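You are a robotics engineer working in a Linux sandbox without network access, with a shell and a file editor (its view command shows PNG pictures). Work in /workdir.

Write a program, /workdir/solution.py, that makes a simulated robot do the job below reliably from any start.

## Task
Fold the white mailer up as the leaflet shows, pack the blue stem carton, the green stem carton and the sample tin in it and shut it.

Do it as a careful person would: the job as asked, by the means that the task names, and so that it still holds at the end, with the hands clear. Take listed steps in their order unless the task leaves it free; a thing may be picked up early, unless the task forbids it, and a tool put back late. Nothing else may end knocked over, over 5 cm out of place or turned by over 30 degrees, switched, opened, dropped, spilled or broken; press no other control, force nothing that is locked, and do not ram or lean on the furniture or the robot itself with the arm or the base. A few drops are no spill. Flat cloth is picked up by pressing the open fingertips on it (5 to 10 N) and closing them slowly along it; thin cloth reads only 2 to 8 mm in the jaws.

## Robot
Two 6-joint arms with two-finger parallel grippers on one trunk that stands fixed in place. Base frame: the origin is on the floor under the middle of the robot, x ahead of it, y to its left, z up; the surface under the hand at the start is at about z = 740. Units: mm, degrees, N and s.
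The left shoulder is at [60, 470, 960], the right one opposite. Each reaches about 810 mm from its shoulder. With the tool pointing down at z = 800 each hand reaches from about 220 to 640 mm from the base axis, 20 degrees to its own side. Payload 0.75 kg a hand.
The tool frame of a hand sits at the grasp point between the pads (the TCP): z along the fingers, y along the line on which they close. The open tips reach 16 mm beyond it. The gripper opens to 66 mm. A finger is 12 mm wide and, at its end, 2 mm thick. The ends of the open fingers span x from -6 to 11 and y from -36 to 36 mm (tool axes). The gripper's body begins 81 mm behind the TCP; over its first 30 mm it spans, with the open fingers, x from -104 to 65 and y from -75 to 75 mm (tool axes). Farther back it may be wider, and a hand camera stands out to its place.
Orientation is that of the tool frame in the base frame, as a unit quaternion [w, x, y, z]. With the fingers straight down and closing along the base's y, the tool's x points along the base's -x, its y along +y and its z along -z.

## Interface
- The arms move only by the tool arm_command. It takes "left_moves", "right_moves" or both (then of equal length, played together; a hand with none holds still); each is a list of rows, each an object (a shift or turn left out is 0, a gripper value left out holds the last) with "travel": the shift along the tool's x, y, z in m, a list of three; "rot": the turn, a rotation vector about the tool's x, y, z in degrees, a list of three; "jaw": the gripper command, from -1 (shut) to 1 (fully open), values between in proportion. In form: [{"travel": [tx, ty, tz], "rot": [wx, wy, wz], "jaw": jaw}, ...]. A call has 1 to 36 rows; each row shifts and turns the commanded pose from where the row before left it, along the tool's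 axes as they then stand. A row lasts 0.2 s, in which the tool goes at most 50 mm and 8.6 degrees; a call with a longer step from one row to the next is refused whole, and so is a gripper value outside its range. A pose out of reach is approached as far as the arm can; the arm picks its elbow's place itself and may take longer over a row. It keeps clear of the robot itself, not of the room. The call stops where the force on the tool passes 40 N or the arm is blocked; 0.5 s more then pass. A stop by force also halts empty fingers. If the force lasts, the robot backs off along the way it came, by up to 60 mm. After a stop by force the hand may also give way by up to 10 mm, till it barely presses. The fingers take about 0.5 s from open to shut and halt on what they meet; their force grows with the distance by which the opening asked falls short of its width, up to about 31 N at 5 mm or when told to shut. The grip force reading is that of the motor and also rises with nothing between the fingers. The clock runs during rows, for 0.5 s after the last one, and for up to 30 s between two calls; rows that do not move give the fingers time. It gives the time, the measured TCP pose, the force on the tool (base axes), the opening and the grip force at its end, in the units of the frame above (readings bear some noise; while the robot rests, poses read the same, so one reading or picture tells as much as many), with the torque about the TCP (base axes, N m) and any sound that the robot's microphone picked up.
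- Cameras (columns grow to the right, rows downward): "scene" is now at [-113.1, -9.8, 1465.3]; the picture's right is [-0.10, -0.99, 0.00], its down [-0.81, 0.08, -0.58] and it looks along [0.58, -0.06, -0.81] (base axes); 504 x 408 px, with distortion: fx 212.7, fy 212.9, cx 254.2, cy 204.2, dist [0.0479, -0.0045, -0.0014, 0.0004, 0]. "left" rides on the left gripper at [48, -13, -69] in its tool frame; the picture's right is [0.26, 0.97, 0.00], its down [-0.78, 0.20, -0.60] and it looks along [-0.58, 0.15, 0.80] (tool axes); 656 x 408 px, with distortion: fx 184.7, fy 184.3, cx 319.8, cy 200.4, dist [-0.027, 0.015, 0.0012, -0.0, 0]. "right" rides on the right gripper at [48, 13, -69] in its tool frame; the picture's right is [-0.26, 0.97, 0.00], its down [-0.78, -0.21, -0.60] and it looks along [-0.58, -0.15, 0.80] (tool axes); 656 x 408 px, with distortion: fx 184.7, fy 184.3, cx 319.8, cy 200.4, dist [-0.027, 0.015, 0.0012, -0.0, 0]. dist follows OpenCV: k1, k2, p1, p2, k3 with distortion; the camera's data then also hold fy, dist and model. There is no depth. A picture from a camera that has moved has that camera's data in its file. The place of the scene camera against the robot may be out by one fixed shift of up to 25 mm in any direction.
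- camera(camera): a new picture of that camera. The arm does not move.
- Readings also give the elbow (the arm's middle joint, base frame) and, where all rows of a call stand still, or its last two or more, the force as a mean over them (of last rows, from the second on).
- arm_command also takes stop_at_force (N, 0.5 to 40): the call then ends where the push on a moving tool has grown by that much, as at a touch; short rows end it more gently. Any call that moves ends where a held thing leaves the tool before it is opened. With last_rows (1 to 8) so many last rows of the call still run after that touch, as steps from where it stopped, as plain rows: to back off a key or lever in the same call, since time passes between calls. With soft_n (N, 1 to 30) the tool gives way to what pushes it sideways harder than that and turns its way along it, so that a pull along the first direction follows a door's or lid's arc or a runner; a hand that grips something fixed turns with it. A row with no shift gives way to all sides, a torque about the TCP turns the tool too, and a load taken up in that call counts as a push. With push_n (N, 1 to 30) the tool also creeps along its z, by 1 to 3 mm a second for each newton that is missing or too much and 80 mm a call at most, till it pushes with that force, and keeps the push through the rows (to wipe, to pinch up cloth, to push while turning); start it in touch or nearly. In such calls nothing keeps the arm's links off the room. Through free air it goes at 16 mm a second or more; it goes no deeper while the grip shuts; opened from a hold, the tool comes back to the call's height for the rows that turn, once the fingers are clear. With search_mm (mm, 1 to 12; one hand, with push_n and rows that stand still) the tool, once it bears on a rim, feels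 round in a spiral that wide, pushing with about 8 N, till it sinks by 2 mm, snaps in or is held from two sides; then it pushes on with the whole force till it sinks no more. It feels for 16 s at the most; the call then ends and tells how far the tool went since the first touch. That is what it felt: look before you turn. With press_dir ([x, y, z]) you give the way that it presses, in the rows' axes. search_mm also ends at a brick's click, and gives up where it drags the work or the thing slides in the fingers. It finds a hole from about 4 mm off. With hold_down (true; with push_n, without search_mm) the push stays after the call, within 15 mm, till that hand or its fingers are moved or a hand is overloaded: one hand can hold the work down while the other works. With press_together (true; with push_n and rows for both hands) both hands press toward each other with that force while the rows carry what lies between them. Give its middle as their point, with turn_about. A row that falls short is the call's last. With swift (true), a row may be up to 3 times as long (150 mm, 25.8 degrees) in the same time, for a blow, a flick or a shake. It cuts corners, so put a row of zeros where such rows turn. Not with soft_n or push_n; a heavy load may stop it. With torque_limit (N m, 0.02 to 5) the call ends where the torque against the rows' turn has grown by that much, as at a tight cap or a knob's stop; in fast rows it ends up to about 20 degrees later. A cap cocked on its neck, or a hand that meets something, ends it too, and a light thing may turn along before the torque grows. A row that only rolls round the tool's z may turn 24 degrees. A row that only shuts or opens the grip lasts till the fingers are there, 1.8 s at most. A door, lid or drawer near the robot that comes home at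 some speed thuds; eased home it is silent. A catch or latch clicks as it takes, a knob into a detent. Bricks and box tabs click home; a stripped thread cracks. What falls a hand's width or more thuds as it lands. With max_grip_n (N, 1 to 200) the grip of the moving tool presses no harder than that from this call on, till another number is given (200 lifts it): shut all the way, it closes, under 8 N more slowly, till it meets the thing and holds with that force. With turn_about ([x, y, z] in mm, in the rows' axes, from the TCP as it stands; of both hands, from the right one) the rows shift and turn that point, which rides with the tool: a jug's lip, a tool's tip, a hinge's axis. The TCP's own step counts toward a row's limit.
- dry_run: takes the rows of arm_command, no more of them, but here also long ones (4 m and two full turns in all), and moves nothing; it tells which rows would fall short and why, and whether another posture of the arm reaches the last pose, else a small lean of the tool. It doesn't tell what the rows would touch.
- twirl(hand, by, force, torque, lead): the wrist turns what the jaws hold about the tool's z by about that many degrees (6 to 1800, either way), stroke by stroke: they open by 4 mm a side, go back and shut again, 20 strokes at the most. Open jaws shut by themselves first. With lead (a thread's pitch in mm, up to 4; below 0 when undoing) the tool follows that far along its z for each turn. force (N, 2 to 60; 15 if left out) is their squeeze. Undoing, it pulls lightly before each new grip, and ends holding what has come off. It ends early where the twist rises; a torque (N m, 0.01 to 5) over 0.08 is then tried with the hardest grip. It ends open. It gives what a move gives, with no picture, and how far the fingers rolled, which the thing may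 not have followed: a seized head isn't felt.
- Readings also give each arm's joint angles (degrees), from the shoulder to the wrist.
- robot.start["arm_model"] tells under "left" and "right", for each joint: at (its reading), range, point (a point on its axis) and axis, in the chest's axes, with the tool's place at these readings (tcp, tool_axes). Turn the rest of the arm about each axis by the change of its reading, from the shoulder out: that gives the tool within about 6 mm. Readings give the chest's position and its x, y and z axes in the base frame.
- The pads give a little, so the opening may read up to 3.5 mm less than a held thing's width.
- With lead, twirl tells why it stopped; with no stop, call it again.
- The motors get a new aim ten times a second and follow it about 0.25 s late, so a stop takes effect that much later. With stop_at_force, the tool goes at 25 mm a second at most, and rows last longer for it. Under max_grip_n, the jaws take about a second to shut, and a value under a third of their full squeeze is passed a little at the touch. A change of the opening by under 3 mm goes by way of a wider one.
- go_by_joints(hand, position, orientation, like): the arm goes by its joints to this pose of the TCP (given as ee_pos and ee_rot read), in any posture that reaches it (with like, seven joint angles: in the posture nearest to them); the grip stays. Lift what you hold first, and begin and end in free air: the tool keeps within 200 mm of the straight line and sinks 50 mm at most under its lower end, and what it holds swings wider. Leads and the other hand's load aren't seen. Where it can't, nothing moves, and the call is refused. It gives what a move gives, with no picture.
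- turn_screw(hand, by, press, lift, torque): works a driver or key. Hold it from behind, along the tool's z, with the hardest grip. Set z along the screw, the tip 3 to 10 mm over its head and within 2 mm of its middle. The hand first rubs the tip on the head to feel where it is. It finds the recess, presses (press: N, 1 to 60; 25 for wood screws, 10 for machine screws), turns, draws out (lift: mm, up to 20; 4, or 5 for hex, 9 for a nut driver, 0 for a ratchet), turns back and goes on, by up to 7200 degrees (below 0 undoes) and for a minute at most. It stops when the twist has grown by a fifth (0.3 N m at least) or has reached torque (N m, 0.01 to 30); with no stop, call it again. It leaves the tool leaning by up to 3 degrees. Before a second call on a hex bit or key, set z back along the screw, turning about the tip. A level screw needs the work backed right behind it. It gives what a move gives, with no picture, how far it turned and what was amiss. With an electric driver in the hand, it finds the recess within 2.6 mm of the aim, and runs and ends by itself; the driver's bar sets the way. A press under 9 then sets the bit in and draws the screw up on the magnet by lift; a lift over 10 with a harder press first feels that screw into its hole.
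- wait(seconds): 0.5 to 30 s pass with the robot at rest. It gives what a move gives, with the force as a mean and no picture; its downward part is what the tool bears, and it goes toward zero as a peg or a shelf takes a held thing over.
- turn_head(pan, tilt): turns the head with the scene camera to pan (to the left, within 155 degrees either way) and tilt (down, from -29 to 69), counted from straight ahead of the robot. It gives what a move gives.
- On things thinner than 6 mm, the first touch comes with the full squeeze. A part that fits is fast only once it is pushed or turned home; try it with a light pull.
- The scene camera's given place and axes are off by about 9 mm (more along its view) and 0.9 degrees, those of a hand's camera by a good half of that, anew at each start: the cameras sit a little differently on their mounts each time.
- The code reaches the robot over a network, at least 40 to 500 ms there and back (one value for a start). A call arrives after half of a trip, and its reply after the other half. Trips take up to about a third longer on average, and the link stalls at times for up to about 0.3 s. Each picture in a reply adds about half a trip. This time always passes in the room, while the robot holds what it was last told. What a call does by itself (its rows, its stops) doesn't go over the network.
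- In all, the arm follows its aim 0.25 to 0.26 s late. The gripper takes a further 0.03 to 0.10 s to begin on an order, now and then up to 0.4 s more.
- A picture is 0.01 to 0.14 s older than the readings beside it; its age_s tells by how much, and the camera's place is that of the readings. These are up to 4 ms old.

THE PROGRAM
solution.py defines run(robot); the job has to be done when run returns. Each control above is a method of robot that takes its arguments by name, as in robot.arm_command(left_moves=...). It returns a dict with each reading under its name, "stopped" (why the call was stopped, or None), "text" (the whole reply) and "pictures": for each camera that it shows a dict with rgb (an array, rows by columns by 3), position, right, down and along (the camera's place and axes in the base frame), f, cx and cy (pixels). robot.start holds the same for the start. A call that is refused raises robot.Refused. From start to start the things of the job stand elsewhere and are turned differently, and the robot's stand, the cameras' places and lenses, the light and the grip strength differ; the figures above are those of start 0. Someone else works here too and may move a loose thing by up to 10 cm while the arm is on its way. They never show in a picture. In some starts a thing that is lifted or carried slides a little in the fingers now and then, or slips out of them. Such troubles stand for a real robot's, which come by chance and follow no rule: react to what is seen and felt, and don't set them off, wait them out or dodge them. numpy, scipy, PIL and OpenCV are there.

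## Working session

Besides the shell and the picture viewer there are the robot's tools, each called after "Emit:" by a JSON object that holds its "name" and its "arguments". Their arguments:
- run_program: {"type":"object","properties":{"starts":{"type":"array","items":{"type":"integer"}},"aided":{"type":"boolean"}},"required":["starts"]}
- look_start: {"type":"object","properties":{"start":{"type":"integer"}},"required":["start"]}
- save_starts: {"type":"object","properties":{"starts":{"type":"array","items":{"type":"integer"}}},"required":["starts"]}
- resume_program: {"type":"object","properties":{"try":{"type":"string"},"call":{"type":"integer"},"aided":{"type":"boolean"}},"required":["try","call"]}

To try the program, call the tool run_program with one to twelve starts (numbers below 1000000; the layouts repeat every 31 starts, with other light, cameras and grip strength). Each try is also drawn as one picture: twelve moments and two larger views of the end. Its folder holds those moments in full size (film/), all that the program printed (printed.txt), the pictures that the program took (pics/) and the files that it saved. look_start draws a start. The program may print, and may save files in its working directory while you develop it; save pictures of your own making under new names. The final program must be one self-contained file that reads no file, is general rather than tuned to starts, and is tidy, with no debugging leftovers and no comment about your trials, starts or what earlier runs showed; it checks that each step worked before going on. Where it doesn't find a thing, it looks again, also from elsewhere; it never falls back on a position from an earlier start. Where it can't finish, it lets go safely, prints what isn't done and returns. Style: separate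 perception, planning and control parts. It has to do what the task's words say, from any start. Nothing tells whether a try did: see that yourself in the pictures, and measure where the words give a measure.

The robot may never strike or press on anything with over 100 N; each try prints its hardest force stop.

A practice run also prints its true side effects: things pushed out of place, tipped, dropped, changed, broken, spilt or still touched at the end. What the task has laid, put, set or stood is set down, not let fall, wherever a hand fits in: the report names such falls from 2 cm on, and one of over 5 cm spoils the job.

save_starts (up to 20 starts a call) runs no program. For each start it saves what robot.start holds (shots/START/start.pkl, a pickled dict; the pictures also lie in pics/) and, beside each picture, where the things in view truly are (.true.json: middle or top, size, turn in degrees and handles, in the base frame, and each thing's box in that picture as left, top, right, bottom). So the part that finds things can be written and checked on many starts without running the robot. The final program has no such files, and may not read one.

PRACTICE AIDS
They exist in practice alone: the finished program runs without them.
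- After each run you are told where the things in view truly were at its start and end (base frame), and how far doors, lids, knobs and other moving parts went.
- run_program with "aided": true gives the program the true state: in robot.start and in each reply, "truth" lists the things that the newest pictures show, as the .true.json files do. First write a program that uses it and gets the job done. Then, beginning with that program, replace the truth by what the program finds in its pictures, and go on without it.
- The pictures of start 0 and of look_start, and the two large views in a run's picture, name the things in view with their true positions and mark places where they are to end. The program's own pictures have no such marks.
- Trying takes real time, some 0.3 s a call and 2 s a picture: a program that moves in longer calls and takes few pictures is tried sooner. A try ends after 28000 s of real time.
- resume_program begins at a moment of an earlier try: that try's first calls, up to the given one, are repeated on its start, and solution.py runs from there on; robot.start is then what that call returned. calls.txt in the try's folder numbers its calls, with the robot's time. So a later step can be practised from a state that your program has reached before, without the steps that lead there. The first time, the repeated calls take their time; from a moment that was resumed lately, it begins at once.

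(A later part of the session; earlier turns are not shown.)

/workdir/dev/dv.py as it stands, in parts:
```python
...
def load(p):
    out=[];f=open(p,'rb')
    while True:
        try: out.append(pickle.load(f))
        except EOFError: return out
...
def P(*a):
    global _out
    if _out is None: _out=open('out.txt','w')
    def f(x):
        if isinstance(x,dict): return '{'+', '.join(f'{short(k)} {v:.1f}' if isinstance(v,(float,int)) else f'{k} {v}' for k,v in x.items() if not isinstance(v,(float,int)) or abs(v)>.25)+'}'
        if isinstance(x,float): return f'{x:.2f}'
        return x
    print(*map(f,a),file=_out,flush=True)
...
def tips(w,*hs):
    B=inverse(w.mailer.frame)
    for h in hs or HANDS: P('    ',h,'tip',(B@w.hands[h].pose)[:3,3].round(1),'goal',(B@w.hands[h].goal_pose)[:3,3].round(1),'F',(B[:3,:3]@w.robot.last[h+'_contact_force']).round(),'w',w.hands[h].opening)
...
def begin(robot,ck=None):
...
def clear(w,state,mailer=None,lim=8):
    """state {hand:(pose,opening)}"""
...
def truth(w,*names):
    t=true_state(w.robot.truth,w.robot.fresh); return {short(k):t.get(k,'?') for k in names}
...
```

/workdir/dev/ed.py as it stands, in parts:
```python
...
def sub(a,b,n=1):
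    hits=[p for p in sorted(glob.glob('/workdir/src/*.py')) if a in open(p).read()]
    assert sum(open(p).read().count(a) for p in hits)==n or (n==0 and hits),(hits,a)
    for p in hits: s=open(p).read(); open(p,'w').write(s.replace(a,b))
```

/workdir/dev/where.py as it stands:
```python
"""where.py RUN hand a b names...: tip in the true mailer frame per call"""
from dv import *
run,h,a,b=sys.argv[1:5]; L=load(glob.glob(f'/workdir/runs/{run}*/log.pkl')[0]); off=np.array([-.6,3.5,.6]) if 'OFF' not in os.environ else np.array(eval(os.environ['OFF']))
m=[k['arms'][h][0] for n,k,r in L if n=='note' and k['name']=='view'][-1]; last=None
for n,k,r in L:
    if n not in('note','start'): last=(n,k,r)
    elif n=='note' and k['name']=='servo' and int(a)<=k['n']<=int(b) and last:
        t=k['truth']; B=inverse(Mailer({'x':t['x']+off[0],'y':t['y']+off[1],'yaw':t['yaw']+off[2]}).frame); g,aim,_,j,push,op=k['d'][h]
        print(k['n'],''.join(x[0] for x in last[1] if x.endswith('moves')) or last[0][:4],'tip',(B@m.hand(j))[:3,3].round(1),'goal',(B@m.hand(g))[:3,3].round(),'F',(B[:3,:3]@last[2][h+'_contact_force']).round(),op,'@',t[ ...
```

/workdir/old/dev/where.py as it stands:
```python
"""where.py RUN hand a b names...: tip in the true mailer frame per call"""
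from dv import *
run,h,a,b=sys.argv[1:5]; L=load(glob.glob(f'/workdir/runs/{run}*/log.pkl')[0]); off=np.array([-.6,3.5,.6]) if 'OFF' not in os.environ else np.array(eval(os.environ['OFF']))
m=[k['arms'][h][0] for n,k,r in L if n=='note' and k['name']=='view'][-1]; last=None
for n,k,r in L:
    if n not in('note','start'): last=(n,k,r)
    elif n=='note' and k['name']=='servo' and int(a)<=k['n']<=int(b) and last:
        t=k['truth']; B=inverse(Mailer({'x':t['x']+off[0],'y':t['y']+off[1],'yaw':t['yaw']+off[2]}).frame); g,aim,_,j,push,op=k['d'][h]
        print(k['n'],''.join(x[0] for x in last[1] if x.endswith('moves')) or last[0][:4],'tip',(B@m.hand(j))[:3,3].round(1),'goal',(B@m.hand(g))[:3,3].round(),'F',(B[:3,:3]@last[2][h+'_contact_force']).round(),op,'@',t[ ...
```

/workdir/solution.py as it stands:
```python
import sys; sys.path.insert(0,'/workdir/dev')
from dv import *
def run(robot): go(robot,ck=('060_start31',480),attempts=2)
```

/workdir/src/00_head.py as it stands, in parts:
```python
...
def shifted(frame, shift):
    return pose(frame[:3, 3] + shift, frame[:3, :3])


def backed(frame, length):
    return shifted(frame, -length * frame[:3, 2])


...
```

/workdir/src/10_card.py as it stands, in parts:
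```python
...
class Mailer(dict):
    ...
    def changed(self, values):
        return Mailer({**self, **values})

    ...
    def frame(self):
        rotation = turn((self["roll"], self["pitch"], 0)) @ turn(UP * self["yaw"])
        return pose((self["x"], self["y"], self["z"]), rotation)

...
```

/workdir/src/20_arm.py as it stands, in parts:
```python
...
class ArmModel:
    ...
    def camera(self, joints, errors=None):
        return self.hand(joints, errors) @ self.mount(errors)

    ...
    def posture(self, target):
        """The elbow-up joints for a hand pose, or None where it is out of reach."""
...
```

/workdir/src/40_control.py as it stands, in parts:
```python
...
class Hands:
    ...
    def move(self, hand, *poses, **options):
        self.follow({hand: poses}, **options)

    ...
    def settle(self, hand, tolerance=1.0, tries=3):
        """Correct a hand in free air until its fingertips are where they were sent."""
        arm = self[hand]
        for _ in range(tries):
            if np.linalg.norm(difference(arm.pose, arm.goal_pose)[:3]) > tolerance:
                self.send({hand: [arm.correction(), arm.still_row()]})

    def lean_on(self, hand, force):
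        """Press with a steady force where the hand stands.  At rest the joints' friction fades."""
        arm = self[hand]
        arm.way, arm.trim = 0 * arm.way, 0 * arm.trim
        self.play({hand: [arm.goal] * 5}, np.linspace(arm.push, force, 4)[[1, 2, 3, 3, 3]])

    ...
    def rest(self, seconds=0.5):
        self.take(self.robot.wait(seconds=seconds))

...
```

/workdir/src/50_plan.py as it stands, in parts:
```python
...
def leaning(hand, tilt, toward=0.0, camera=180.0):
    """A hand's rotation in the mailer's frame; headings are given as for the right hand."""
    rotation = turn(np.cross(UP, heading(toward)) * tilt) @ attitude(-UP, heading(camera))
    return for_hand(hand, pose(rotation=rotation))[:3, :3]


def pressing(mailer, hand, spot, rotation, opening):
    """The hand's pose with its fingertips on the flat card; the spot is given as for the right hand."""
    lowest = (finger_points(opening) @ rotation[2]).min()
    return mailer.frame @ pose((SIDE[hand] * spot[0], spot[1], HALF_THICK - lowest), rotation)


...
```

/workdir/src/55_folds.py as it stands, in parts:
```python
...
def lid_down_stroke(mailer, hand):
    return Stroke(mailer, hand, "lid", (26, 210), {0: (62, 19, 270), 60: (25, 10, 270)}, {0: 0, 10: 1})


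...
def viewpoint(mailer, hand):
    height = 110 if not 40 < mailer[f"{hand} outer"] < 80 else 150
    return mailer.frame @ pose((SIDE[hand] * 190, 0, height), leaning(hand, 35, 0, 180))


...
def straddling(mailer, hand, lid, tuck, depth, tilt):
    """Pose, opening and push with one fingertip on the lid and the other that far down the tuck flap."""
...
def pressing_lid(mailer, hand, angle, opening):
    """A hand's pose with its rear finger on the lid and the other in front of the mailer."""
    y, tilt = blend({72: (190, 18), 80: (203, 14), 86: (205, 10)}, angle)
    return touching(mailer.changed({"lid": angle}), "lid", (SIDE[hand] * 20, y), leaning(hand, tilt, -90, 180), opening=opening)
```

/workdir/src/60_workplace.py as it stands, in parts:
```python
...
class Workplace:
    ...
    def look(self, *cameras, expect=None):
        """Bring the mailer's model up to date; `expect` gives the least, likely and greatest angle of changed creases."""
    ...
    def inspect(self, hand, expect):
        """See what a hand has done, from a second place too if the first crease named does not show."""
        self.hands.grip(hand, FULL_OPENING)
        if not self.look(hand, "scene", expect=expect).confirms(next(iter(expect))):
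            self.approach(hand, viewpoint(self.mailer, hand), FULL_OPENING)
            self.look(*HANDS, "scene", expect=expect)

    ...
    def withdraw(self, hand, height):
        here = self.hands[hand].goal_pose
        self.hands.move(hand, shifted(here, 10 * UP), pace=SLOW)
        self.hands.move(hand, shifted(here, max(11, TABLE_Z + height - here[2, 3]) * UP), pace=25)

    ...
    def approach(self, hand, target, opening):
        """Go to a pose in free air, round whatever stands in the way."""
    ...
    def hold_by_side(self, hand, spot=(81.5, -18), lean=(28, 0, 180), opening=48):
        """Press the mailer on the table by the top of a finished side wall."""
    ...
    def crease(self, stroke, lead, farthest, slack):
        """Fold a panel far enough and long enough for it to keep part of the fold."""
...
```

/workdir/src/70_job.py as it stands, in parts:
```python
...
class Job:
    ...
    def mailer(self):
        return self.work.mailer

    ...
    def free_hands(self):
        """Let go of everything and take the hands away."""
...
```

```bash
cd /workdir/dev && OFF=3,0,0 python3 where.py 061 right 583 608 lid tuck back "left wing" "right wing"; OFF=3,0,0 python3 where.py 061 left 583 608 "left top" "left inner"; cat ../runs/061_start31/calls.txt | sed -n 640,670p
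```

```text
584 l tip [185.2  -4.6 110.8] goal [185.  -4. 110.] F [-2.  8. -5.] 66.0 @ 398.0 -7.0 -87.0 1 -9.8 78.5 85.8 91.0 90.2
585 l tip [185.3  -5.6 111.2] goal [185.  -5. 110.] F [-2.  7. -4.] 66.0 @ 399.0 -7.0 -87.0 0 -9.8 78.5 85.8 91.0 90.2
586 l tip [185.2  -5.6 111.4] goal [185.  -5. 110.] F [-3.  7. -4.] 66.0 @ 399.0 -7.0 -87.0 0 -9.8 78.5 85.8 91.0 90.2
587 l tip [185.2  -5.6 111.5] goal [185.  -5. 110.] F [-2.  5. -5.] 66.0 @ 399.0 -7.0 -87.0 0 -9.8 78.5 85.8 91.0 90.2
588 l tip [185.2  -5.7 111.7] goal [185.  -5. 110.] F [-2.  5. -4.] 66.0 @ 399.0 -7.0 -87.0 0 -5.0 78.5 85.8 91.0 90.2
589 l tip [184.9  -5.7 112.3] goal [185.  -5. 110.] F [-1.  5. -5.] 66.0 @ 399.0 -7.0 -87.0 0 -5.0 78.5 85.8 91.0 90.2
592 l tip [184.9  -5.7 112.5] goal [185.  -5. 110.] F [-1.  5. -3.] 66.0 @ 399.0 -7.0 -87.0 0 -5.0 78.5 85.8 90.8 90.2
593 l tip [184.9  -5.8 112.6] goal [185.  -5. 110.] F [-1.  4. -3.] 66.0 @ 399.0 -7.0 -87.0 0 -5.0 78.5 85.8 90.8 90.2
594 l tip [184.8  -5.8 112.6] goal [185.  -5. 110.] F [-1.  4. -4.] 66.0 @ 399.0 -7.0 -87.0 0 -5.0 78.5 85.8 90.8 90.2
595 l tip [184.7  -5.9 112.9] goal [185.  -5. 110.] F [-2.  3. -4.] 66.0 @ 399.0 -7.0 -87.0 0 -5.0 78.5 85.8 90.8 90.2
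596 l tip [184.7  -5.8 113.1] goal [185.  -5. 110.] F [-1.  4. -4.] 66.0 @ 399.0 -7.0 -87.0 0 -5.0 78.5 85.8 90.8 90.2
597 l tip [184.7  -5.8 113.2] goal [185.  -5. 110.] F [-1.  4. -3.] 66.0 @ 399.0 -7.0 -87.0 2 -5.0 78.5 85.8 90.8 90.2
598 r tip [ 82.5 111.  176.7] goal [ 81. 111. 180.] F [-2.  2.  3.] 0.0 @ 397.0 -6.0 -87.0 2 -4.9 78.5 85.8 90.8 90.2
599 r tip [ 29.2  92.2 146.9] goal [ 27.  92. 149.] F [ 4. -6.  5.] 0.0 @ 397.0 -5.0 -87.0 2 -4.9 78.4 85.8 90.8 90.2
600 r tip [ 30.1  38.8 136.8] goal [33.  0. 86.] F [-11.  16.   0.] 0.0 @ 371.0 -2.0 -102.0 0 20.5 -22.4 87.5 90.8 90.1
601 r tip [ 25.2  47.5 112.5] goal [31. 26. 86.] F [-1. 14. 30.] 0.0 @ 354.0 5.0 -115.0 0 15.2 -23.4 90.1 90.8 90.1
602 wait tip [ 25.9  47.7 112.3] goal [32. 26. 86.] F [-2. 13. 27.] 0.0 @ 354.0 6.0 -115.0 0 15.4 -23.7 90.1 90.8 90.1
603 r tip [ 13.2  65.7 140. ] goal [ 11.  65. 143.] F [12. -7.  1.] 0.0 @ 352.0 6.0 -116.0 0 4.9 -2.8 91.2 90.8 90.1
604 r tip [ 50.4 101.5 203. ] goal [ 49. 101. 204.] F [-2.  1. -5.] 0.0 @ 352.0 6.0 -116.0 0 4.9 -2.8 91.2 90.8 90.1
605 r tip [ 50.3 102.1 206. ] goal [ 49. 101. 204.] F [-1. -1. -6.] 66.0 @ 352.0 6.0 -116.0 0 4.9 -2.8 91.2 90.8 90.1
584 l tip [ 10.8 -54.3   5.3] goal [ 11. -54.   3.] F [-11.  -7.  -0.] 1.8 @ 398.0 -7.0 -87.0 1 80.6 98.7
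585 l tip [ 11.2 -54.8   5.9] goal [ 11. -55.   3.] F [-9. -6.  0.] 24.3 @ 399.0 -7.0 -87.0 0 80.6 98.7
586 l tip [ 12.4 -50.8  40.9] goal [ 11. -51.  38.] F [16.  8. -7.] 24.3 @ 399.0 -7.0 -87.0 0 80.6 98.7
587 l tip [ 13.  -51.5  51.5] goal [ 11. -51.  48.] F [ 5.  2. -6.] 24.3 @ 399.0 -7.0 -87.0 0 80.6 98.7
588 l tip [ 12.7 -51.7 115.8] goal [ 11. -51. 113.] F [-1. -0. -8.] 24.3 @ 399.0 -7.0 -87.0 0 80.6 98.7
589 l tip [-90.   -1.1 105.9] goal [-89.  -2. 105.] F [2. 2. 4.] 0.0 @ 399.0 -7.0 -87.0 0 80.6 98.7
592 l tip [-86.   -0.4  71.6] goal [-84.  -1.  72.] F [-2.  0.  6.] 0.0 @ 399.0 -7.0 -87.0 0 80.6 98.7
593 l tip [-85.4  -1.1  70.1] goal [-84.  -1.  72.] F [-5. -2.  5.] 0.0 @ 399.0 -7.0 -87.0 0 80.6 98.7
594 l tip [-84.   -1.6  70.4] goal [-84.  -1.  72.] F [ 5.  7. -6.] 0.0 @ 399.0 -7.0 -87.0 0 80.6 98.7
595 l tip [-83.8  -0.5  73.4] goal [-84.  -1.  72.] F [ 6.  6. -7.] 0.0 @ 399.0 -7.0 -87.0 0 80.6 98.7
596 l tip [-83.6  -1.   66.5] goal [-85.  -1.  65.] F [ 1. -1.  4.] 0.0 @ 399.0 -7.0 -87.0 0 80.6 98.7
597 l tip [-86.3  -0.8  65.9] goal [-85.  -1.  65.] F [10. 10. 17.] 0.0 @ 399.0 -7.0 -87.0 2 84.6 94.7
598 r tip [-86.3   0.3  65.2] goal [-83.   1.  65.] F [ 6.  6. 18.] 0.0 @ 397.0 -6.0 -87.0 2 91.5 88.1
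599 r tip [-85.5  -0.1  65.2] goal [-82.   1.  65.] F [ 6.  6. 17.] 0.0 @ 397.0 -5.0 -87.0 2 92.4 88.0
600 r tip [-82.9  -0.1  64.7] goal [-82.   6.  65.] F [ 1. -0. 19.] 0.0 @ 371.0 -2.0 -102.0 0 94.6 85.7
601 r tip [-83.   -0.8  64.6] goal [-82.   6.  65.] F [-1. -4. 22.] 0.0 @ 354.0 5.0 -115.0 0 94.7 85.5
602 wait tip [-82.1  -0.4  64.7] goal [-82.   6.  65.] F [-1. -3. 19.] 0.0 @ 354.0 6.0 -115.0 0 94.8 85.2
603 r tip [-82.3  -0.3  64.8] goal [-83.   6.  65.] F [ 2. -0. 20.] 0.0 @ 352.0 6.0 -116.0 0 94.8 85.2
604 r tip [-82.3  -0.3  64.8] goal [-83.   6.  65.] F [ 0. -1. 19.] 0.0 @ 352.0 6.0 -116.0 0 94.8 85.2
605 r tip [-82.4  -0.3  64.8] goal [-83.   6.  65.] F [ 2. -0. 19.] 0.0 @ 352.0 6.0 -116.0 0 94.8 85.2
```

View /workdir/runs/061_start31/film/09_1360s.png

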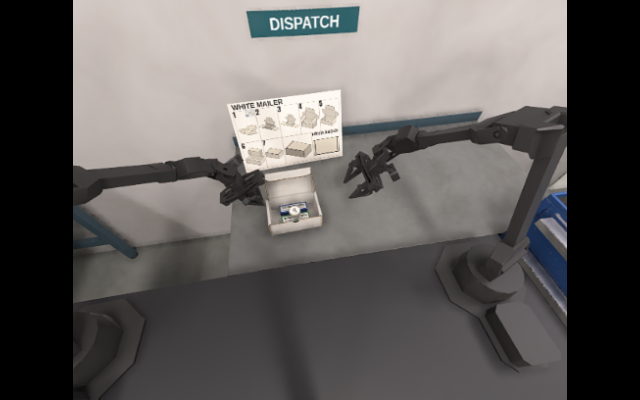

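```bash
cd /workdir/dev && cat > t21.py <<'EOF'
from dv import *
job,n,T,label=pickle.load(open('/workdir/runs/061_start31/ck_583.pkl','rb')); w=job.work
M=w.mailer.changed({'back':86,'lid':-5,'tuck':78})
for lean in ((30,0,270),(40,0,270),(42,-15,270),(42,15,270),(45,20,270),(42,10,250),(42,10,240)):
    h=shifted(pressing(M,'left',(84,0),leaning('left',*lean),0),62.5*UP)
    print(lean,w.hands['left'].model.posture(h).round())
    for lid,tuck in ((-12,78),(-5,78),(0,78),(5,78),(10,78),(10,62),(20,62),(20,78),(40,78),(60,78),(78,78),(90,90)):
        c=clear(w,{'left':(h,0)},M.changed({'lid':lid,'tuck':tuck}),14)
        c='; '.join(x for x in c.split('; ') if 'top' not in x and 'outer' not in x and 'inner' not in x)
        if c: print('    ',lid,tuck,c)
EOF
python3 t21.py
```

```text
(30, 0, 270) [-41.  31.   9. -38.  36. -13.]
     -12 78 l.r--Lwing 4; l.rail-tuck 11
     -5 78 l.r--Lwing 4; l.rail-tuck 1
     0 78 l.r--Lwing 4; l.rail-tuck 3
     5 78 l.r--Lwing 4; l.rail-tuck 5
     10 78 l.r--Lwing 4; l.rail-tuck 9
     10 62 l.r--Lwing 4; l.rail-tuck -1
     20 62 l.r--Lwing 4; l.rail-lid 14; l.rail-tuck 8
     20 78 l.r--Lwing 4; l.rail-lid 14
     40 78 l.r--lid 5; l.r--tuck 14; l.r--Lwing 4
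     60 78 l.r--lid 6; l.r--tuck 8; l.r--Lwing 8
(40, 0, 270) [-38.  31.  14. -62.  34.  12.]
     -12 78 l.r--Lwing 11
     -5 78 l.r--Lwing 11
     0 78 l.r--Lwing 11
     5 78 l.r--Lwing 11
     10 78 l.r--Lwing 11
     10 62 l.r--Lwing 11; l.rail-tuck 13
     20 62 l.r--Lwing 11
     20 78 l.r--Lwing 11
     40 78 l.r--lid 12; l.r--Lwing 11
     60 78 l.r--lid 12
(42, -15, 270) [-41.  28.  22. -80.  21.  31.]
     -12 78 l.r--Lwing 13
     -5 78 l.r--Lwing 12
     0 78 l.r--Lwing 12
     5 78 l.r--Lwing 12
     10 78 l.r--Lwing 12
     10 62 l.r--Lwing 12
     20 62 l.r--Lwing 12
     20 78 l.r--Lwing 12
     40 78 l.r--lid 13; l.r--Lwing 12
     60 78 l.r--lid 11; l.r--tuck 14; l.r--Lwing 13
(42, 15, 270) [-34.  36.   7. -57.  47.   5.]
     -12 78 l.r--Lwing 10; l.rail-tuck 10
     -5 78 l.r--Lwing 10; l.rail-tuck 11
     0 78 l.r--Lwing 10
     5 78 l.r--Lwing 10
     10 78 l.r--Lwing 10
     10 62 l.r--Lwing 10
     20 62 l.r--lid 14; l.r--Lwing 11
     20 78 l.r--lid 14; l.r--Lwing 11
     40 78 l.r--lid 12; l.r--Lwing 12
(45, 20, 270) [-33.  38.   4. -58.  53.   5.]
     -12 78 l.r--Lwing 11; l.rail-tuck 11
     -5 78 l.r--Lwing 11; l.rail-tuck 13
     0 78 l.r--Lwing 11; l.rail-lid 14
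     5 78 l.r--Lwing 11
     10 78 l.r--Lwing 11
     10 62 l.r--Lwing 11
     20 62 l.r--lid 11; l.r--Lwing 11
     20 78 l.r--lid 11; l.r--Lwing 11
     40 78 l.r--lid 13; l.r--Lwing 13
(42, 10, 250) [-35.  34.  10. -60.  43. -11.]
     -12 78 l.r--Lwing 13
     -5 78 l.r--Lwing 12; l.rail-tuck 14
     0 78 l.r--Lwing 12
     5 78 l.r--Lwing 10
     10 78 l.r--Lwing 9
     10 62 l.r--Lwing 9
     20 62 l.r--Lwing 8
     20 78 l.r--Lwing 8
     40 78 l.r--lid 13; l.r--Lwing 9
(42, 10, 240) [-35.  34.  10. -60.  43. -21.]
     -12 78 l.r--Lwing 12
     -5 78 l.r--Lwing 11
     0 78 l.r--Lwing 9
     5 78 l.r--Lwing 8
     10 78 l.r--Lwing 7
     10 62 l.r--Lwing 7
     20 62 l.r--Lwing 7
     20 78 l.r--Lwing 7
     40 78 l.f--Lwing 2; l.r--lid 11; l.r--Lwing 7
     60 78 l.f--Lwing 2; l.f+-Lwing 2
```

```bash
cd /workdir/dev && python3 - <<'EOF'
from ed import sub
sub('16, 141 + 7 * (self.mailer[name] > 40), 60)','16, 148 + 2 * (self.mailer[name] > 40), 60)')
sub('work.hold_by_side("left", (84, 0), (30, 0, 270), 0)','work.hold_by_side("left", (84, 0), (42, 0, 270), 0)')
sub('''        work.inspect("right", {"lid": (30, 91, 93), "tuck": (65, 88, 105)})
''','''        work.mailer = self.mailer.changed({"lid": 60})
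        for hand in ("right", "left"):
            work.approach(hand, viewpoint(self.mailer, hand), FULL_OPENING)
        work.look(*HANDS, "scene", expect={"lid": (30, 91, 93), "tuck": (65, 88, 105)})
''')
EOF
cd .. && sed -i "s/ck=(.*),att/ck=('061_start31',583),att/" solution.py && cat solution.py; cat dev/ed.py; sed -n 1,12p runs/061_start31/calls.txt; wc -l runs/061_start31/calls.txt
```

```text
import sys; sys.path.insert(0,'/workdir/dev')
from dv import *
def run(robot): go(robot,ck=('061_start31',583),attempts=2)
import glob
def sub(a,b,n=1):
    hits=[p for p in sorted(glob.glob('/workdir/src/*.py')) if a in open(p).read()]
    assert sum(open(p).read().count(a) for p in hits)==n or (n==0 and hits),(hits,a)
    for p in hits: s=open(p).read(); open(p,'w').write(s.replace(a,b))
1 2.6 s go_by_joints
2 3.8 s go_by_joints
3 5.0 s turn_head
4 5.2 s camera
5 14.2 s arm_command
6 15.8 s arm_command
7 16.0 s camera
8 21.4 s arm_command
9 21.5 s camera
10 28.6 s arm_command
11 28.8 s camera
12 32.0 s arm_command
624 runs/061_start31/calls.txt
```

Emit:
{"name": "resume_program", "arguments": {"try": "061_start31", "call": 583, "aided": true}}

```text
start 31: the program ran to its end; ended at 1514 s after 83 calls; force stops 1, the hardest at 40 N; side effects: none; picture: runs/062_start31/film.png
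truly, at the start (base frame, mm): white mailer middle [350.0, -94.0, 741.0], turned -97.0 degrees; blue stem carton middle [372.0, 167.0, 749.0], turned -6.0 degrees; white mailer inside top [354.0, -94.0, 743.0], turned -97.0 degrees; green stem carton middle [378.0, -355.0, 749.0], turned 40.0 degrees; sample tin middle [520.0, -342.0, 748.0], turned -61.0 degrees; white mailer right inner wall middle [327.0, -281.0, 741.0], turned to 0.0 degrees (shut 90.0, open 0.0); white mailer left outer wall middle [364.0, 25.0, 741.0], turned to -0.0 degrees (shut 90.0, open 0.0); white mailer right wall top middle [331.0, -247.0, 741.0], turned to 0.0 degrees (shut 90.0, open 0.0); white mailer left wall top middle [369.0, 60.0, 741.0], turned to 0.0 degrees (shut 90.0, open 0.0); white mailer left front ear middle [279.0, 24.0, 741.0], turned to -0.0 degrees (shut 90.0, open 0.0); white mailer right back ear middle [420.0, -212.0, 741.0], turned to 0.0 degrees (shut 90.0, open 0.0); white mailer right outer wall middle [335.0, -213.0, 741.0], turned to -0.0 degrees (shut 90.0, open 0.0); white mailer left back ear middle [446.0, 4.0, 741.0], turned to 0.0 degrees (shut 90.0, open 0.0); white mailer left inner wall middle [373.0, 94.0, 741.0], turned to 0.0 degrees (shut 90.0, open 0.0); white mailer front wall middle [265.0, -83.0, 741.0], turned to 0.0 degrees (shut 90.0, open 0.0); white mailer back wall middle [435.0, -104.0, 741.0], turned to -0.0 degrees (shut 90.0, open 0.0)
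truly, at the end (base frame, mm): white mailer middle [397.0, -3.0, 741.0], turned -87.0 degrees; green stem carton middle [385.0, -6.0, 752.0], turned -87.0 degrees; white mailer right wall top middle [402.0, -88.0, 805.0], turned to 83.7 degrees (shut 90.0, open 0.0); white mailer left wall top middle [393.0, 83.0, 804.0], turned to 92.5 degrees (shut 90.0, open 0.0); white mailer right outer wall middle [402.0, -91.0, 773.0], turned to 89.6 degrees (shut 90.0, open 0.0); white mailer right lid wing middle [406.0, -79.0, 789.0], turned to 90.1 degrees (shut 90.0, open 0.0); white mailer left outer wall middle [393.0, 86.0, 773.0], turned to 89.5 degrees (shut 90.0, open 0.0); white mailer left lid wing middle [398.0, 74.0, 789.0], turned to 90.8 degrees (shut 90.0, open 0.0); white mailer right inner wall middle [402.0, -84.0, 774.0], turned to 95.6 degrees (shut 90.0, open 0.0); white mailer left inner wall middle [393.0, 79.0, 773.0], turned to 86.9 degrees (shut 90.0, open 0.0); white mailer left back ear middle [426.0, 84.0, 774.0], turned to 89.4 degrees (shut 90.0, open 0.0); white mailer lid middle [406.0, -2.0, 812.0], turned to 87.0 degrees (shut 90.0, open 0.0); white mailer tuck flap middle [350.0, -5.0, 792.0], turned to 90.8 degrees (shut 90.0, open 0.0)
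truly, parts that move: white mailer right inner wall turns from 90 (shut) to 0 (open) degrees: 0 at the start, 0 to 95.7 on the way, 95.6 at the end; white mailer left outer wall turns from 90 (shut) to 0 (open) degrees: -0 at the start, -0 to 89.8 on the way, 89.5 at the end; white mailer right wall top turns from 90 (shut) to 0 (open) degrees: 0 at the start, 0 to 83.7 on the way, 83.7 at the end; white mailer left wall top turns from 90 (shut) to 0 (open) degrees: 0 at the start, 0 to 92.5 on the way, 92.5 at the end; white mailer left front ear turns from 90 (shut) to 0 (open) degrees: -0 at the start, -0 to 89.5 on the way, 89.5 at the end; white mailer right back ear turns from 90 (shut) to 0 (open) degrees: 0 at the start, 0 to 89.5 on the way, 89.4 at the end; white mailer right outer wall turns from 90 (shut) to 0 (open) degrees: -0 at the start, -0 to 89.6 on the way, 89.6 at the end; white mailer left back ear turns from 90 (shut) to 0 (open) degrees: 0 at the start, 0 to 89.5 on the way, 89.4 at the end
```

```bash
cd /workdir && ./o; cd dev; OFF=3,0,0 python3 where.py 062 right 596 670 lid tuck back front | cut -c1-150;
```

```text
== /workdir/runs/062_start31
# 583 shut the lid t1343 real0
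591 look 0.76 @402,-6,-86.9 err 3,1,0 lid -8 Router 90
607 look 0.90 @401,-5,-87.4 err 4,1,-0 lid 47
632 look 0.81 @400,-5,-87.5 err 3,0,-1 lid 86 tuck 85(TRUE 94)
# 632 shut the lid t1446 real110
635 look 0.88 @400,-4,-87.3 err 3,1,-0 tuck 84(TRUE 94)
STOP 644 stopped in row 2 (right hand): the force on the tool passed its limit at 40 N (the readings are
Trouble while trying to shut the lid: a hand met more force than it may
  at ['do:56', 'shut_lid:368', 'settle:225', 'send:135']
655 look 0.96 @400,-2,-86.6 err 3,1,0 tuck 82(TRUE 91) Ltop 85(TRUE 92) Linner 98?(TRUE 87)
660 look 0.79 @400,-2,-86.8 err 3,1,0 tuck 79(TRUE 91) Ltop 86(TRUE 92) Linner 98?(TRUE 87)
# 666 ALL DONE t1514 real156
22:28:53
596 l tip [185.   -5.8 112.8] goal [185.  -5. 110.] F [-3.  4. -4.] 66.0 @ 399.0 -7.0 -87.0 0 -4.9 78.5 85.8 90.0
597 l tip [184.9  -5.7 113.1] goal [185.  -5. 110.] F [-2.  4. -3.] 66.0 @ 399.0 -7.0 -87.0 1 -4.9 78.5 85.8 90.0
598 r tip [ 80.8 108.2 177.7] goal [ 79. 109. 181.] F [-1.  3.  4.] 0.0 @ 399.0 -7.0 -87.0 1 -4.9 78.5 85.8 90.0
599 r tip [ 27.   89.5 147.2] goal [ 25.  90. 150.] F [  6. -11.   3.] 0.0 @ 399.0 -7.0 -87.0 1 -4.9 78.5 85.8 90.0
600 r tip [ 27.3 -23.1 111.1] goal [ 26. -32.  89.] F [-1.  2.  7.] 0.0 @ 398.0 -6.0 -87.0 0 63.6 78.4 85.8 90.0
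601 r tip [ 28.2 -33.5  86. ] goal [ 26. -32.  89.] F [-1.  3.  6.] 0.0 @ 398.0 -6.0 -87.0 0 78.8 77.7 85.8 90.0
602 wait tip [ 28.5 -34.6  84.4] goal [ 26. -32.  89.] F [-0.  2.  5.] 0.0 @ 398.0 -6.0 -87.0 0 79.2 77.2 85.8 90.0
603 r tip [ 28.   11.8 141.6] goal [ 26.  12. 144.] F [  9. -13.   1.] 0.0 @ 397.0 -6.0 -87.0 0 46.9 77.0 89.1 90.0
604 r tip [ 78.1  25.3 204.1] goal [ 77.  25. 205.] F [-2. -0. -7.] 0.0 @ 397.0 -6.0 -87.0 0 46.9 77.0 89.1 90.0
605 r tip [ 79.2  26.7 206. ] goal [ 77.  25. 205.] F [-0.  0. -6.] 66.0 @ 397.0 -6.0 -87.0 0 46.9 77.0 89.1 90.0
608 r tip [ 18.5 -44.4 189. ] goal [ 19. -44. 191.] F [15. -8. -3.] 66.0 @ 397.0 -6.0 -87.0 0 46.9 77.0 89.1 90.0
609 r tip [ 20.2 -30.2 123.8] goal [ 19. -30. 125.] F [-3.  2.  4.] 66.0 @ 397.0 -6.0 -87.0 0 46.9 77.0 89.1 90.0
610 r tip [ 21.2 -29.9 121.8] goal [ 20. -30. 125.] F [-2.  2.  4.] 66.0 @ 397.0 -5.0 -87.0 0 46.9 77.0 89.1 90.0
611 r tip [ 20.9 -30.8 125.6] goal [ 20. -30. 125.] F [-3.  2. -7.] 66.0 @ 397.0 -5.0 -87.0 0 46.9 77.0 89.1 90.0
612 r tip [ 19.7 -31.1 126.3] goal [ 20. -30. 125.] F [ 8. -5.  0.] 66.0 @ 397.0 -5.0 -87.0 0 46.9 77.0 89.1 90.0
613 r tip [ 19.6 -21.7 111.5] goal [ 20. -25. 110.] F [-1. -1.  5.] 43.5 @ 397.0 -5.0 -87.0 0 48.9 98.1 89.1 90.0
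614 r tip [ 19.5 -16.1 106.4] goal [ 20. -20. 104.] F [ 1. -2.  6.] 43.5 @ 397.0 -5.0 -87.0 0 50.1 111.1 89.1 89.9
615 r tip [ 19.7 -13.3 102.8] goal [ 20. -17. 101.] F [-3.  1.  5.] 40.8 @ 397.0 -5.0 -87.0 0 51.2 119.9 89.1 89.9
616 r tip [ 19.7 -17.8  95.1] goal [ 20. -20.  94.] F [-15.   9.  -3.] 40.8 @ 397.0 -5.0 -87.0 0 56.3 117.7 89.1 89.9
617 r tip [ 20.2 -19.7  91.1] goal [ 20. -24.  89.] F [-15.   9.  -0.] 40.5 @ 397.0 -5.0 -87.0 0 59.7 116.7 89.1 89.9
618 r tip [ 20.9 -23.8  87.1] goal [ 20. -29.  85.] F [-11.   6.   0.] 39.3 @ 397.0 -5.0 -87.0 0 64.9 113.1 89.1 89.9
619 r tip [ 21.3 -37.7  78.4] goal [ 20. -38.  80.] F [11. -5.  2.] 50.4 @ 397.0 -5.0 -87.0 0 73.6 101.2 89.1 89.9
620 r tip [ 21.7 -54.4  70. ] goal [ 20. -54.  74.] F [0. 0. 3.] 50.4 @ 397.0 -5.0 -87.0 0 82.8 95.8 89.1 89.9
621 r tip [ 22.  -59.8  62.8] goal [ 20. -57.  67.] F [12. -6.  2.] 50.1 @ 397.0 -5.0 -87.0 0 88.7 90.8 89.1 89.9
622 r tip [ 22.1 -60.6  56.7] goal [ 20. -58.  61.] F [-5.  2. 11.] 50.1 @ 397.0 -5.0 -87.0 0 92.7 86.8 89.1 89.9
623 wait tip [ 22.1 -60.5  56.6] goal [ 20. -58.  61.] F [-2.  1. 11.] 50.1 @ 397.0 -5.0 -87.0 0 92.7 86.8 89.1 89.9
624 r tip [ 18.9 -58.4  70.7] goal [ 20. -58.  71.] F [ 0. -1. -6.] 50.1 @ 397.0 -5.0 -87.0 0 84.7 94.4 89.1 89.9
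625 r tip [ 18.6 -58.6 148.7] goal [ 20. -58. 148.] F [ 1. -0. -6.] 50.1 @ 397.0 -5.0 -87.0 0 84.7 94.4 89.9 89.9
626 r tip [191.   -0.9 110.7] goal [190.  -1. 110.] F [-1.  1.  5.] 66.0 @ 397.0 -5.0 -87.0 0 84.6 94.5 89.9 89.9
627 l tip [191.2  -1.2 110.3] goal [190.  -1. 110.] F [-2.  1.  5.] 66.0 @ 397.0 -5.0 -87.0 0 84.6 94.5 89.9 89.9
628 l tip [191.4  -1.2 110. ] goal [190.  -1. 110.] F [-1.  1.  4.] 66.0 @ 397.0 -5.0 -87.0 0 84.6 94.5 89.9 89.9
629 l tip [191.8  -1.7 109.2] goal [190.  -1. 110.] F [ 0. -1.  3.] 66.0 @ 397.0 -5.0 -87.0 0 84.6 94.5 89.9 89.9
633 l tip [192.3  -1.9 108.2] goal [190.  -1. 110.] F [ 1. -1.  3.] 66.0 @ 397.0 -5.0 -87.0 0 84.6 94.5 89.9 89.9
636 l tip [192.4  -1.9 107.9] goal [190.  -1. 110.] F [ 0. -2.  2.] 66.0 @ 397.0 -5.0 -87.0 0 84.6 94.5 89.9 89.9
637 l tip [192.4  -1.9 107.8] goal [190.  -1. 110.] F [ 1. -2.  2.] 66.0 @ 397.0 -5.0 -87.0 0 84.6 94.5 89.9 89.9
638 l tip [192.5  -2.  107.7] goal [190.  -1. 110.] F [-0. -2.  4.] 66.0 @ 397.0 -5.0 -87.0 0 84.6 94.5 89.9 89.9
639 l tip [192.5  -1.8 107.6] goal [190.  -1. 110.] F [ 1. -2.  3.] 66.0 @ 397.0 -5.0 -87.0 0 84.6 94.5 89.9 89.9
640 l tip [192.6  -1.8 107.5] goal [190.  -1. 110.] F [ 0. -1.  2.] 66.0 @ 397.0 -5.0 -87.0 1 84.5 94.5 89.9 89.9
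641 r tip [ 20.2 -17.7 119. ] goal [ 19. -17. 121.] F [15. -9. -0.] 66.0 @ 397.0 -5.0 -87.0 2 84.5 94.6 89.9 89.9
642 r tip [21.4 -4.6 67.6] goal [21. -3. 55.] F [ 15. -12.  15.] 66.0 @ 397.0 -3.0 -87.0 0 95.3 83.9 87.3 89.9
643 r tip [21.1 -0.7 67.7] goal [21. -3. 55.] F [ 12. -11.  26.] 66.0 @ 397.0 -3.0 -87.0 0 98.2 80.6 84.4 89.9
644 r tip [20.7 -1.  67.6] goal [21. -3. 55.] F [-5.  2.  4.] 66.0 @ 397.0 -3.0 -87.0 0 98.2 80.6 84.3 89.9
645 go_b tip [20.6 -1.1 67.7] goal [21. -1. 68.] F [-2.  1.  2.] 66.0 @ 397.0 -3.0 -87.0 0 98.2 80.7 84.3 89.9
646 go_b tip [21.  -1.6 68. ] goal [21. -1. 68.] F [ 7. -5. -3.] 66.0 @ 397.0 -3.0 -87.0 0 98.1 80.8 84.4 89.9
647 r tip [20.5 -1.3 68.3] goal [21. -1. 68.] F [-2.  1. -1.] 66.0 @ 397.0 -3.0 -87.0 0 97.9 80.9 84.4 89.9
648 r tip [ 20.4 -16.1 137.4] goal [ 21. -16. 136.] F [-0.  1. -6.] 66.0 @ 397.0 -3.0 -87.0 0 87.0 90.8 84.5 89.9
649 r tip [393.8 -88.  237.7] goal [393. -91. 238.] F [-3. 10.  1.] 66.0 @ 397.0 -3.0 -87.0 0 87.0 90.8 84.5 89.9
650 l tip [393.9 -88.2 237.6] goal [393. -91. 238.] F [-4.  9.  1.] 66.0 @ 397.0 -3.0 -87.0 0 87.0 90.8 84.5 89.9
651 l tip [394.  -88.5 237.6] goal [393. -91. 238.] F [-3.  9. -0.] 66.0 @ 397.0 -3.0 -87.0 0 87.0 90.8 84.5 89.9
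652 l tip [394.  -88.8 237.4] goal [393. -91. 238.] F [-4.  9. -0.] 66.0 @ 397.0 -3.0 -87.0 0 87.0 90.8 84.5 89.9
653 l tip [394.1 -89.  237.4] goal [393. -91. 238.] F [-3.  9.  0.] 66.0 @ 397.0 -3.0 -87.0 0 87.0 90.8 84.5 89.9
654 l tip [394.3 -89.3 237.3] goal [393. -91. 238.] F [-3.  6. -1.] 66.0 @ 397.0 -3.0 -87.0 0 87.0 90.8 84.5 89.9
656 l tip [394.5 -89.7 237.4] goal [393. -91. 238.] F [-2.  5. -1.] 66.0 @ 397.0 -3.0 -87.0 0 87.0 90.8 84.5 89.9
657 r tip [190.    1.3 140.5] goal [189.   1. 140.] F [ 5. -9.  2.] 66.0 @ 397.0 -3.0 -87.0 0 87.0 90.8 84.5 89.9
661 l tip [189.6   1.8 140.8] goal [189.   1. 140.] F [ 4. -8.  3.] 66.0 @ 397.0 -3.0 -87.0 0 87.0 90.8 84.5 89.9
662 l tip [189.4   2.2 140.8] goal [189.   1. 140.] F [ 4. -7.  2.] 66.0 @ 397.0 -3.0 -87.0 0 87.0 90.8 84.5 89.9
663 l tip [188.7   2.8 141. ] goal [189.   1. 140.] F [ 3. -5.  3.] 66.0 @ 397.0 -3.0 -87.0 0 87.0 90.8 84.5 89.9
664 r tip [188.6   2.9 141. ] goal [189.   1. 140.] F [ 2. -4.  2.] 66.0 @ 397.0 -3.0 -87.0 0 87.0 90.8 84.5 89.9
665 r tip [230.7   2.2 196.8] goal [229.   2. 197.] F [-1.  1. -7.] 66.0 @ 397.0 -3.0 -87.0 0 87.0 90.8 84.5 89.9
666 r tip [392.9 -89.7 238.7] goal [393. -91. 238.] F [-2. 10.  1.] 66.0 @ 397.0 -3.0 -87.0 0 87.0 90.8 84.5 89.9
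```

```bash
cd /workdir/dev; cat txt.py; OFF=0,3,0 python3 where.py 056 right 400 670 lid tuck back front "left wing" "right wing" | cut -c1-170; python3 - <<'EOF'
from dv import *
for run in ('056','062'):
    L=load(glob.glob(f'/workdir/runs/{run}*/log.pkl')[0])
    for n,k,r in L:
        if r and 'heard' in r.get('text',''): print(run,k.get('n'),[l for l in r['text'].split('\n') if 'heard' in l])
EOF
cat ../runs/055_start14/out.txt | tail -22 | cut -c1-220
```

```text
"""txt.py RUN n...: reply text"""
from dv import *
L=load(glob.glob(f'/workdir/runs/{sys.argv[1]}*/log.pkl')[0])
for n,k,r in L:
    if n not in('note','start') and str(k['n']) in sys.argv[2:]:
        print('---',k['n'],n,{a:(len(b) if isinstance(b,list) else b) for a,b in k.items()}); print('\n'.join(l for l in r['text'].split('\n') if not l.startswith(('chest','head')) and 'elbow' not in l and '_rot' not in l))
484 r tip [ 16.6 -48.8 188. ] goal [ 17. -48. 188.] F [-3.  2.  6.] 65.8 @ 405.0 -10.0 -92.0 0 46.9 76.4 91.2 90.9 88.6 88.1
485 r tip [ 16.3 -37.3 122.8] goal [ 17. -34. 122.] F [-2.  1.  5.] 65.8 @ 405.0 -10.0 -92.0 0 46.9 76.4 91.2 90.9 88.6 88.1
486 r tip [ 18.2 -34.5 120.4] goal [ 17. -34. 122.] F [ 2. -3.  3.] 65.8 @ 405.0 -10.0 -92.0 0 46.9 76.4 91.2 90.9 88.6 88.1
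487 r tip [ 18.4 -32.8 120.4] goal [ 17. -34. 122.] F [ 4. -2. -6.] 65.8 @ 405.0 -10.0 -92.0 0 46.9 76.3 91.2 90.9 88.6 88.1
488 r tip [ 15.6 -35.7 121.6] goal [ 17. -34. 122.] F [ 0. -0. -7.] 65.8 @ 405.0 -10.0 -92.0 0 46.9 76.3 91.2 90.9 88.6 88.1
489 r tip [ 17.3 -27.  105.4] goal [ 17. -29. 105.] F [-4.  1.  6.] 48.2 @ 405.0 -10.0 -92.0 0 49.5 96.2 91.2 90.9 88.6 88.1
490 r tip [ 18.3 -20.8 101.3] goal [ 17. -24. 100.] F [-1.  0.  6.] 43.8 @ 405.0 -10.0 -92.0 0 51.4 110.7 91.2 90.9 88.6 88.2
491 r tip [ 18.9 -17.6  97.9] goal [ 18. -20.  97.] F [ 4. -4.  4.] 42.4 @ 405.0 -9.0 -92.0 0 52.8 118.7 91.2 90.9 88.6 88.2
492 r tip [ 19.2 -19.9  88.8] goal [ 18. -23.  90.] F [-13.   6.   1.] 42.8 @ 405.0 -9.0 -92.0 0 57.7 118.8 91.2 90.9 88.6 88.3
493 r tip [ 19.7 -21.5  87.4] goal [ 18. -27.  85.] F [-14.   8.  -2.] 42.6 @ 405.0 -9.0 -92.0 0 59.1 117.2 91.2 90.9 88.6 88.4
494 r tip [ 20.3 -24.4  84. ] goal [ 18. -31.  81.] F [-12.   5.   0.] 42.0 @ 405.0 -9.0 -92.0 0 63.1 114.7 91.2 90.9 88.6 88.5
495 r tip [ 22.1 -42.   72.3] goal [ 18. -41.  77.] F [14. -6.  3.] 48.8 @ 405.0 -9.0 -92.0 0 76.7 101.1 91.2 90.9 88.8 88.8
496 r tip [ 22.9 -57.5  64.7] goal [ 18. -57.  70.] F [4. 1. 5.] 48.8 @ 405.0 -9.0 -92.0 0 84.9 94.4 91.2 89.4 88.9 88.9
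497 r tip [ 22.1 -62.2  56.7] goal [ 18. -60.  63.] F [ 9. -5.  4.] 48.4 @ 405.0 -9.0 -92.0 0 91.3 88.3 91.2 89.1 89.1 89.1
498 r tip [ 21.9 -61.8  56.2] goal [ 18. -60.  57.] F [ 3. -3. 17.] 48.0 @ 405.0 -9.0 -92.0 0 91.4 88.2 91.2 89.1 89.1 89.1
499 r tip [ 21.8 -61.6  55.9] goal [ 18. -60.  52.] F [-3.  1. 25.] 48.0 @ 405.0 -9.0 -92.0 0 91.5 88.1 91.2 89.1 89.1 89.1
500 wait tip [ 21.6 -61.4  55.8] goal [ 18. -60.  52.] F [-1. -0. 24.] 48.4 @ 405.0 -9.0 -92.0 0 91.7 87.9 91.2 89.1 89.1 89.1
501 r tip [ 18.1 -61.2  63.1] goal [ 18. -60.  62.] F [ 1.  0. -7.] 48.2 @ 405.0 -9.0 -92.0 0 91.6 87.9 91.2 89.1 89.1 89.1
502 r tip [ 18.  -61.3 148.3] goal [ 18. -60. 148.] F [ 1. -0. -8.] 48.2 @ 405.0 -9.0 -92.0 0 91.6 88.0 90.9 89.1 89.1 89.1
503 r tip [ 17.9 -61.2 150. ] goal [ 18. -60. 148.] F [-6.  4. -5.] 66.0 @ 405.0 -9.0 -92.0 0 91.6 88.0 90.9 89.1 89.1 89.1
506 l tip [ 17.4 -60.5 150.8] goal [ 18. -59. 148.] F [-7.  4. -4.] 66.0 @ 404.0 -9.0 -92.0 0 91.5 88.1 90.9 89.1 89.1 89.1
507 l tip [ 17.2 -60.5 151.2] goal [ 18. -59. 148.] F [-6.  4. -4.] 66.0 @ 404.0 -9.0 -92.0 0 91.5 88.1 90.9 89.1 89.1 89.1
508 wait tip [ 16.3 -60.3 154.4] goal [ 18. -59. 148.] F [-6.  3. -3.] 66.0 @ 404.0 -9.0 -92.0 0 91.5 88.1 90.9 89.1 89.1 89.1
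49 {lid 49.4, back 91.2, Lwing 88.5, Rwing 88.1, tuck 76.7, yaw -92.0}
59 {lid 59.6, back ?, Lwing 88.5, Rwing 88.4, tuck 76.6, yaw -92.0}
68 {lid 69.5, back ?, Lwing 88.6, Rwing 88.6, tuck 76.6, yaw -92.0}
78 {lid 78.9, back ?, Lwing 88.8, Rwing 88.8, tuck 76.4, yaw -92.0}
483 look 0.96 @406,-6,-91.7 err 1,4,0 lid 46
     left tip [-85.9  -2.1  64.8] goal [-83.9  -0.5  64.7] F [ 1.  3. 22.] w 0.00
CHECKPOINT  055_start14 483
46 78 {lid 46.9, tuck 76.4, front 90.9, back 91.2, yaw -92.0} 
46 88 {lid 47.6, tuck 84.4, front 90.9, back 91.2, yaw -92.0} 
50 104 {lid 51.4, tuck 103.2, front 90.9, back 91.2, yaw -92.0} 
52 114 {lid 46.3, tuck 115.0, front 90.9, back 91.2, yaw -92.0} 
58 114 {lid 45.9, tuck 117.8, front 90.9, back 91.2, yaw -92.0} 
63 112 {lid 46.3, tuck 115.5, front 90.9, back 91.2, yaw -92.0} 
67 109 {lid 51.2, tuck 112.2, front 90.9, back 91.2, yaw -92.0} r.f--tuck 0; r.f+-tuck 0; l.cam-r.rail 17
498 look 0.71 @406,-6,-91.0 err 1,3,1 lid 80?(TRUE 37) tuck 106?(TRUE 74)
     left tip [-86.   -2.3  64.7] goal [-84.1  -0.   64.7] F [ 0.  2. 22.] w 0.00
CHECKPOINT  055_start14 498
502 tuck/lid/back 96 76 ? e[0,-12,-3] | 92 85 ? e[1,-15,-7] @ 412.00 -9.00 -88.00 0
     right tip [  1.2 -54.2  52.1] goal [  0.  -39.2  58.8] F [ 1. -6. 17.] w 0.00
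{lid 84.6, tuck 92.1, front 90.9, back ?, Lwing 88.8, Rwing 88.8}
508 look 0.70 @413,-5,-86.9 err 1,4,1 back 91?(TRUE 83) lid 106?(TRUE 72) tuck 90?(TRUE 97)
513 look 0.69 @412,-5,-86.4 err 1,3,1 back 88?(TRUE 83) lid 106?(TRUE 72) tuck 90?(TRUE 97)
```

```bash
cd /workdir && cat > solution.py <<'EOF'
import sys; sys.path.insert(0,'/workdir/dev')
from dv import *
def run(robot):
    job,_=begin(robot,('061_start31',583)); w=work=job.work; hands=w.hands
    def st(l):
        w.robot.camera(camera='scene'); P(w.robot.n,l,'t',w.robot.last['time'],truth(w,'lid','tuck','back','front','yaw','x','tilt')); tips(w,'right')
    work.hold_by_side("left", (84, 0), (42, 0, 270), 0)
    work.crease(lid_down_stroke(w.mailer, "right"), 6, 78, 35)
    work.inspect("right", {"lid": (-10, 46, 92)})
    mailer=w.mailer
    start = straddling(mailer, "right", mailer["lid"], mailer["tuck"], 34, 12)[0]
    work.approach("right", backed(start, 70), FULL_OPENING)
    hands.move("right", backed(start, 3))
    hands.settle("right")
    poses,ops,pushes=zip(*[straddling(mailer, "right", *state) for state in ((50, 95, 34, 14), (51, 108, 34, 16), (52, 118, 34, 18), (58, 116, 33, 20), (63, 113, 30, 22), (68, 109, 25, 22))])
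    hands.move("right",*poses,pace=2.5,push=pushes,opening=ops); st('straddled')
    A=((72, 4), (80, 5), (86, 6), (90, 8))
    hands.move("right", *[pressing_lid(mailer, "right", a, 50) for a,_ in A], pace=2.5, push=[-p*UP for _,p in A], opening=[50]*4); st('pressed')
    hands.rest(25); st('held')
    work.withdraw("right", 100); st('released after 25 s')
    fw=-mailer.frame[:3,1]
    for drag in (3,6,10):
        hands.move("right",pressing_lid(mailer, "right", 80, 50))
        hands.move("right",pressing_lid(mailer, "right", 86, 50),pressing_lid(mailer, "right", 90, 50),pace=2.5,push=[-6*UP,-10*UP]); st('pressed')
        hands.lean_on("right",-12*UP+drag*fw); st(f'drag {drag}')
        hands.lean_on("right",-3*UP+drag/3*fw)
        work.withdraw("right", 100); st('released'); hands.rest(10); st('later')
    job.free_hands()
    hands.rest(30); st('end')
EOF
```

```text
(no output)
```

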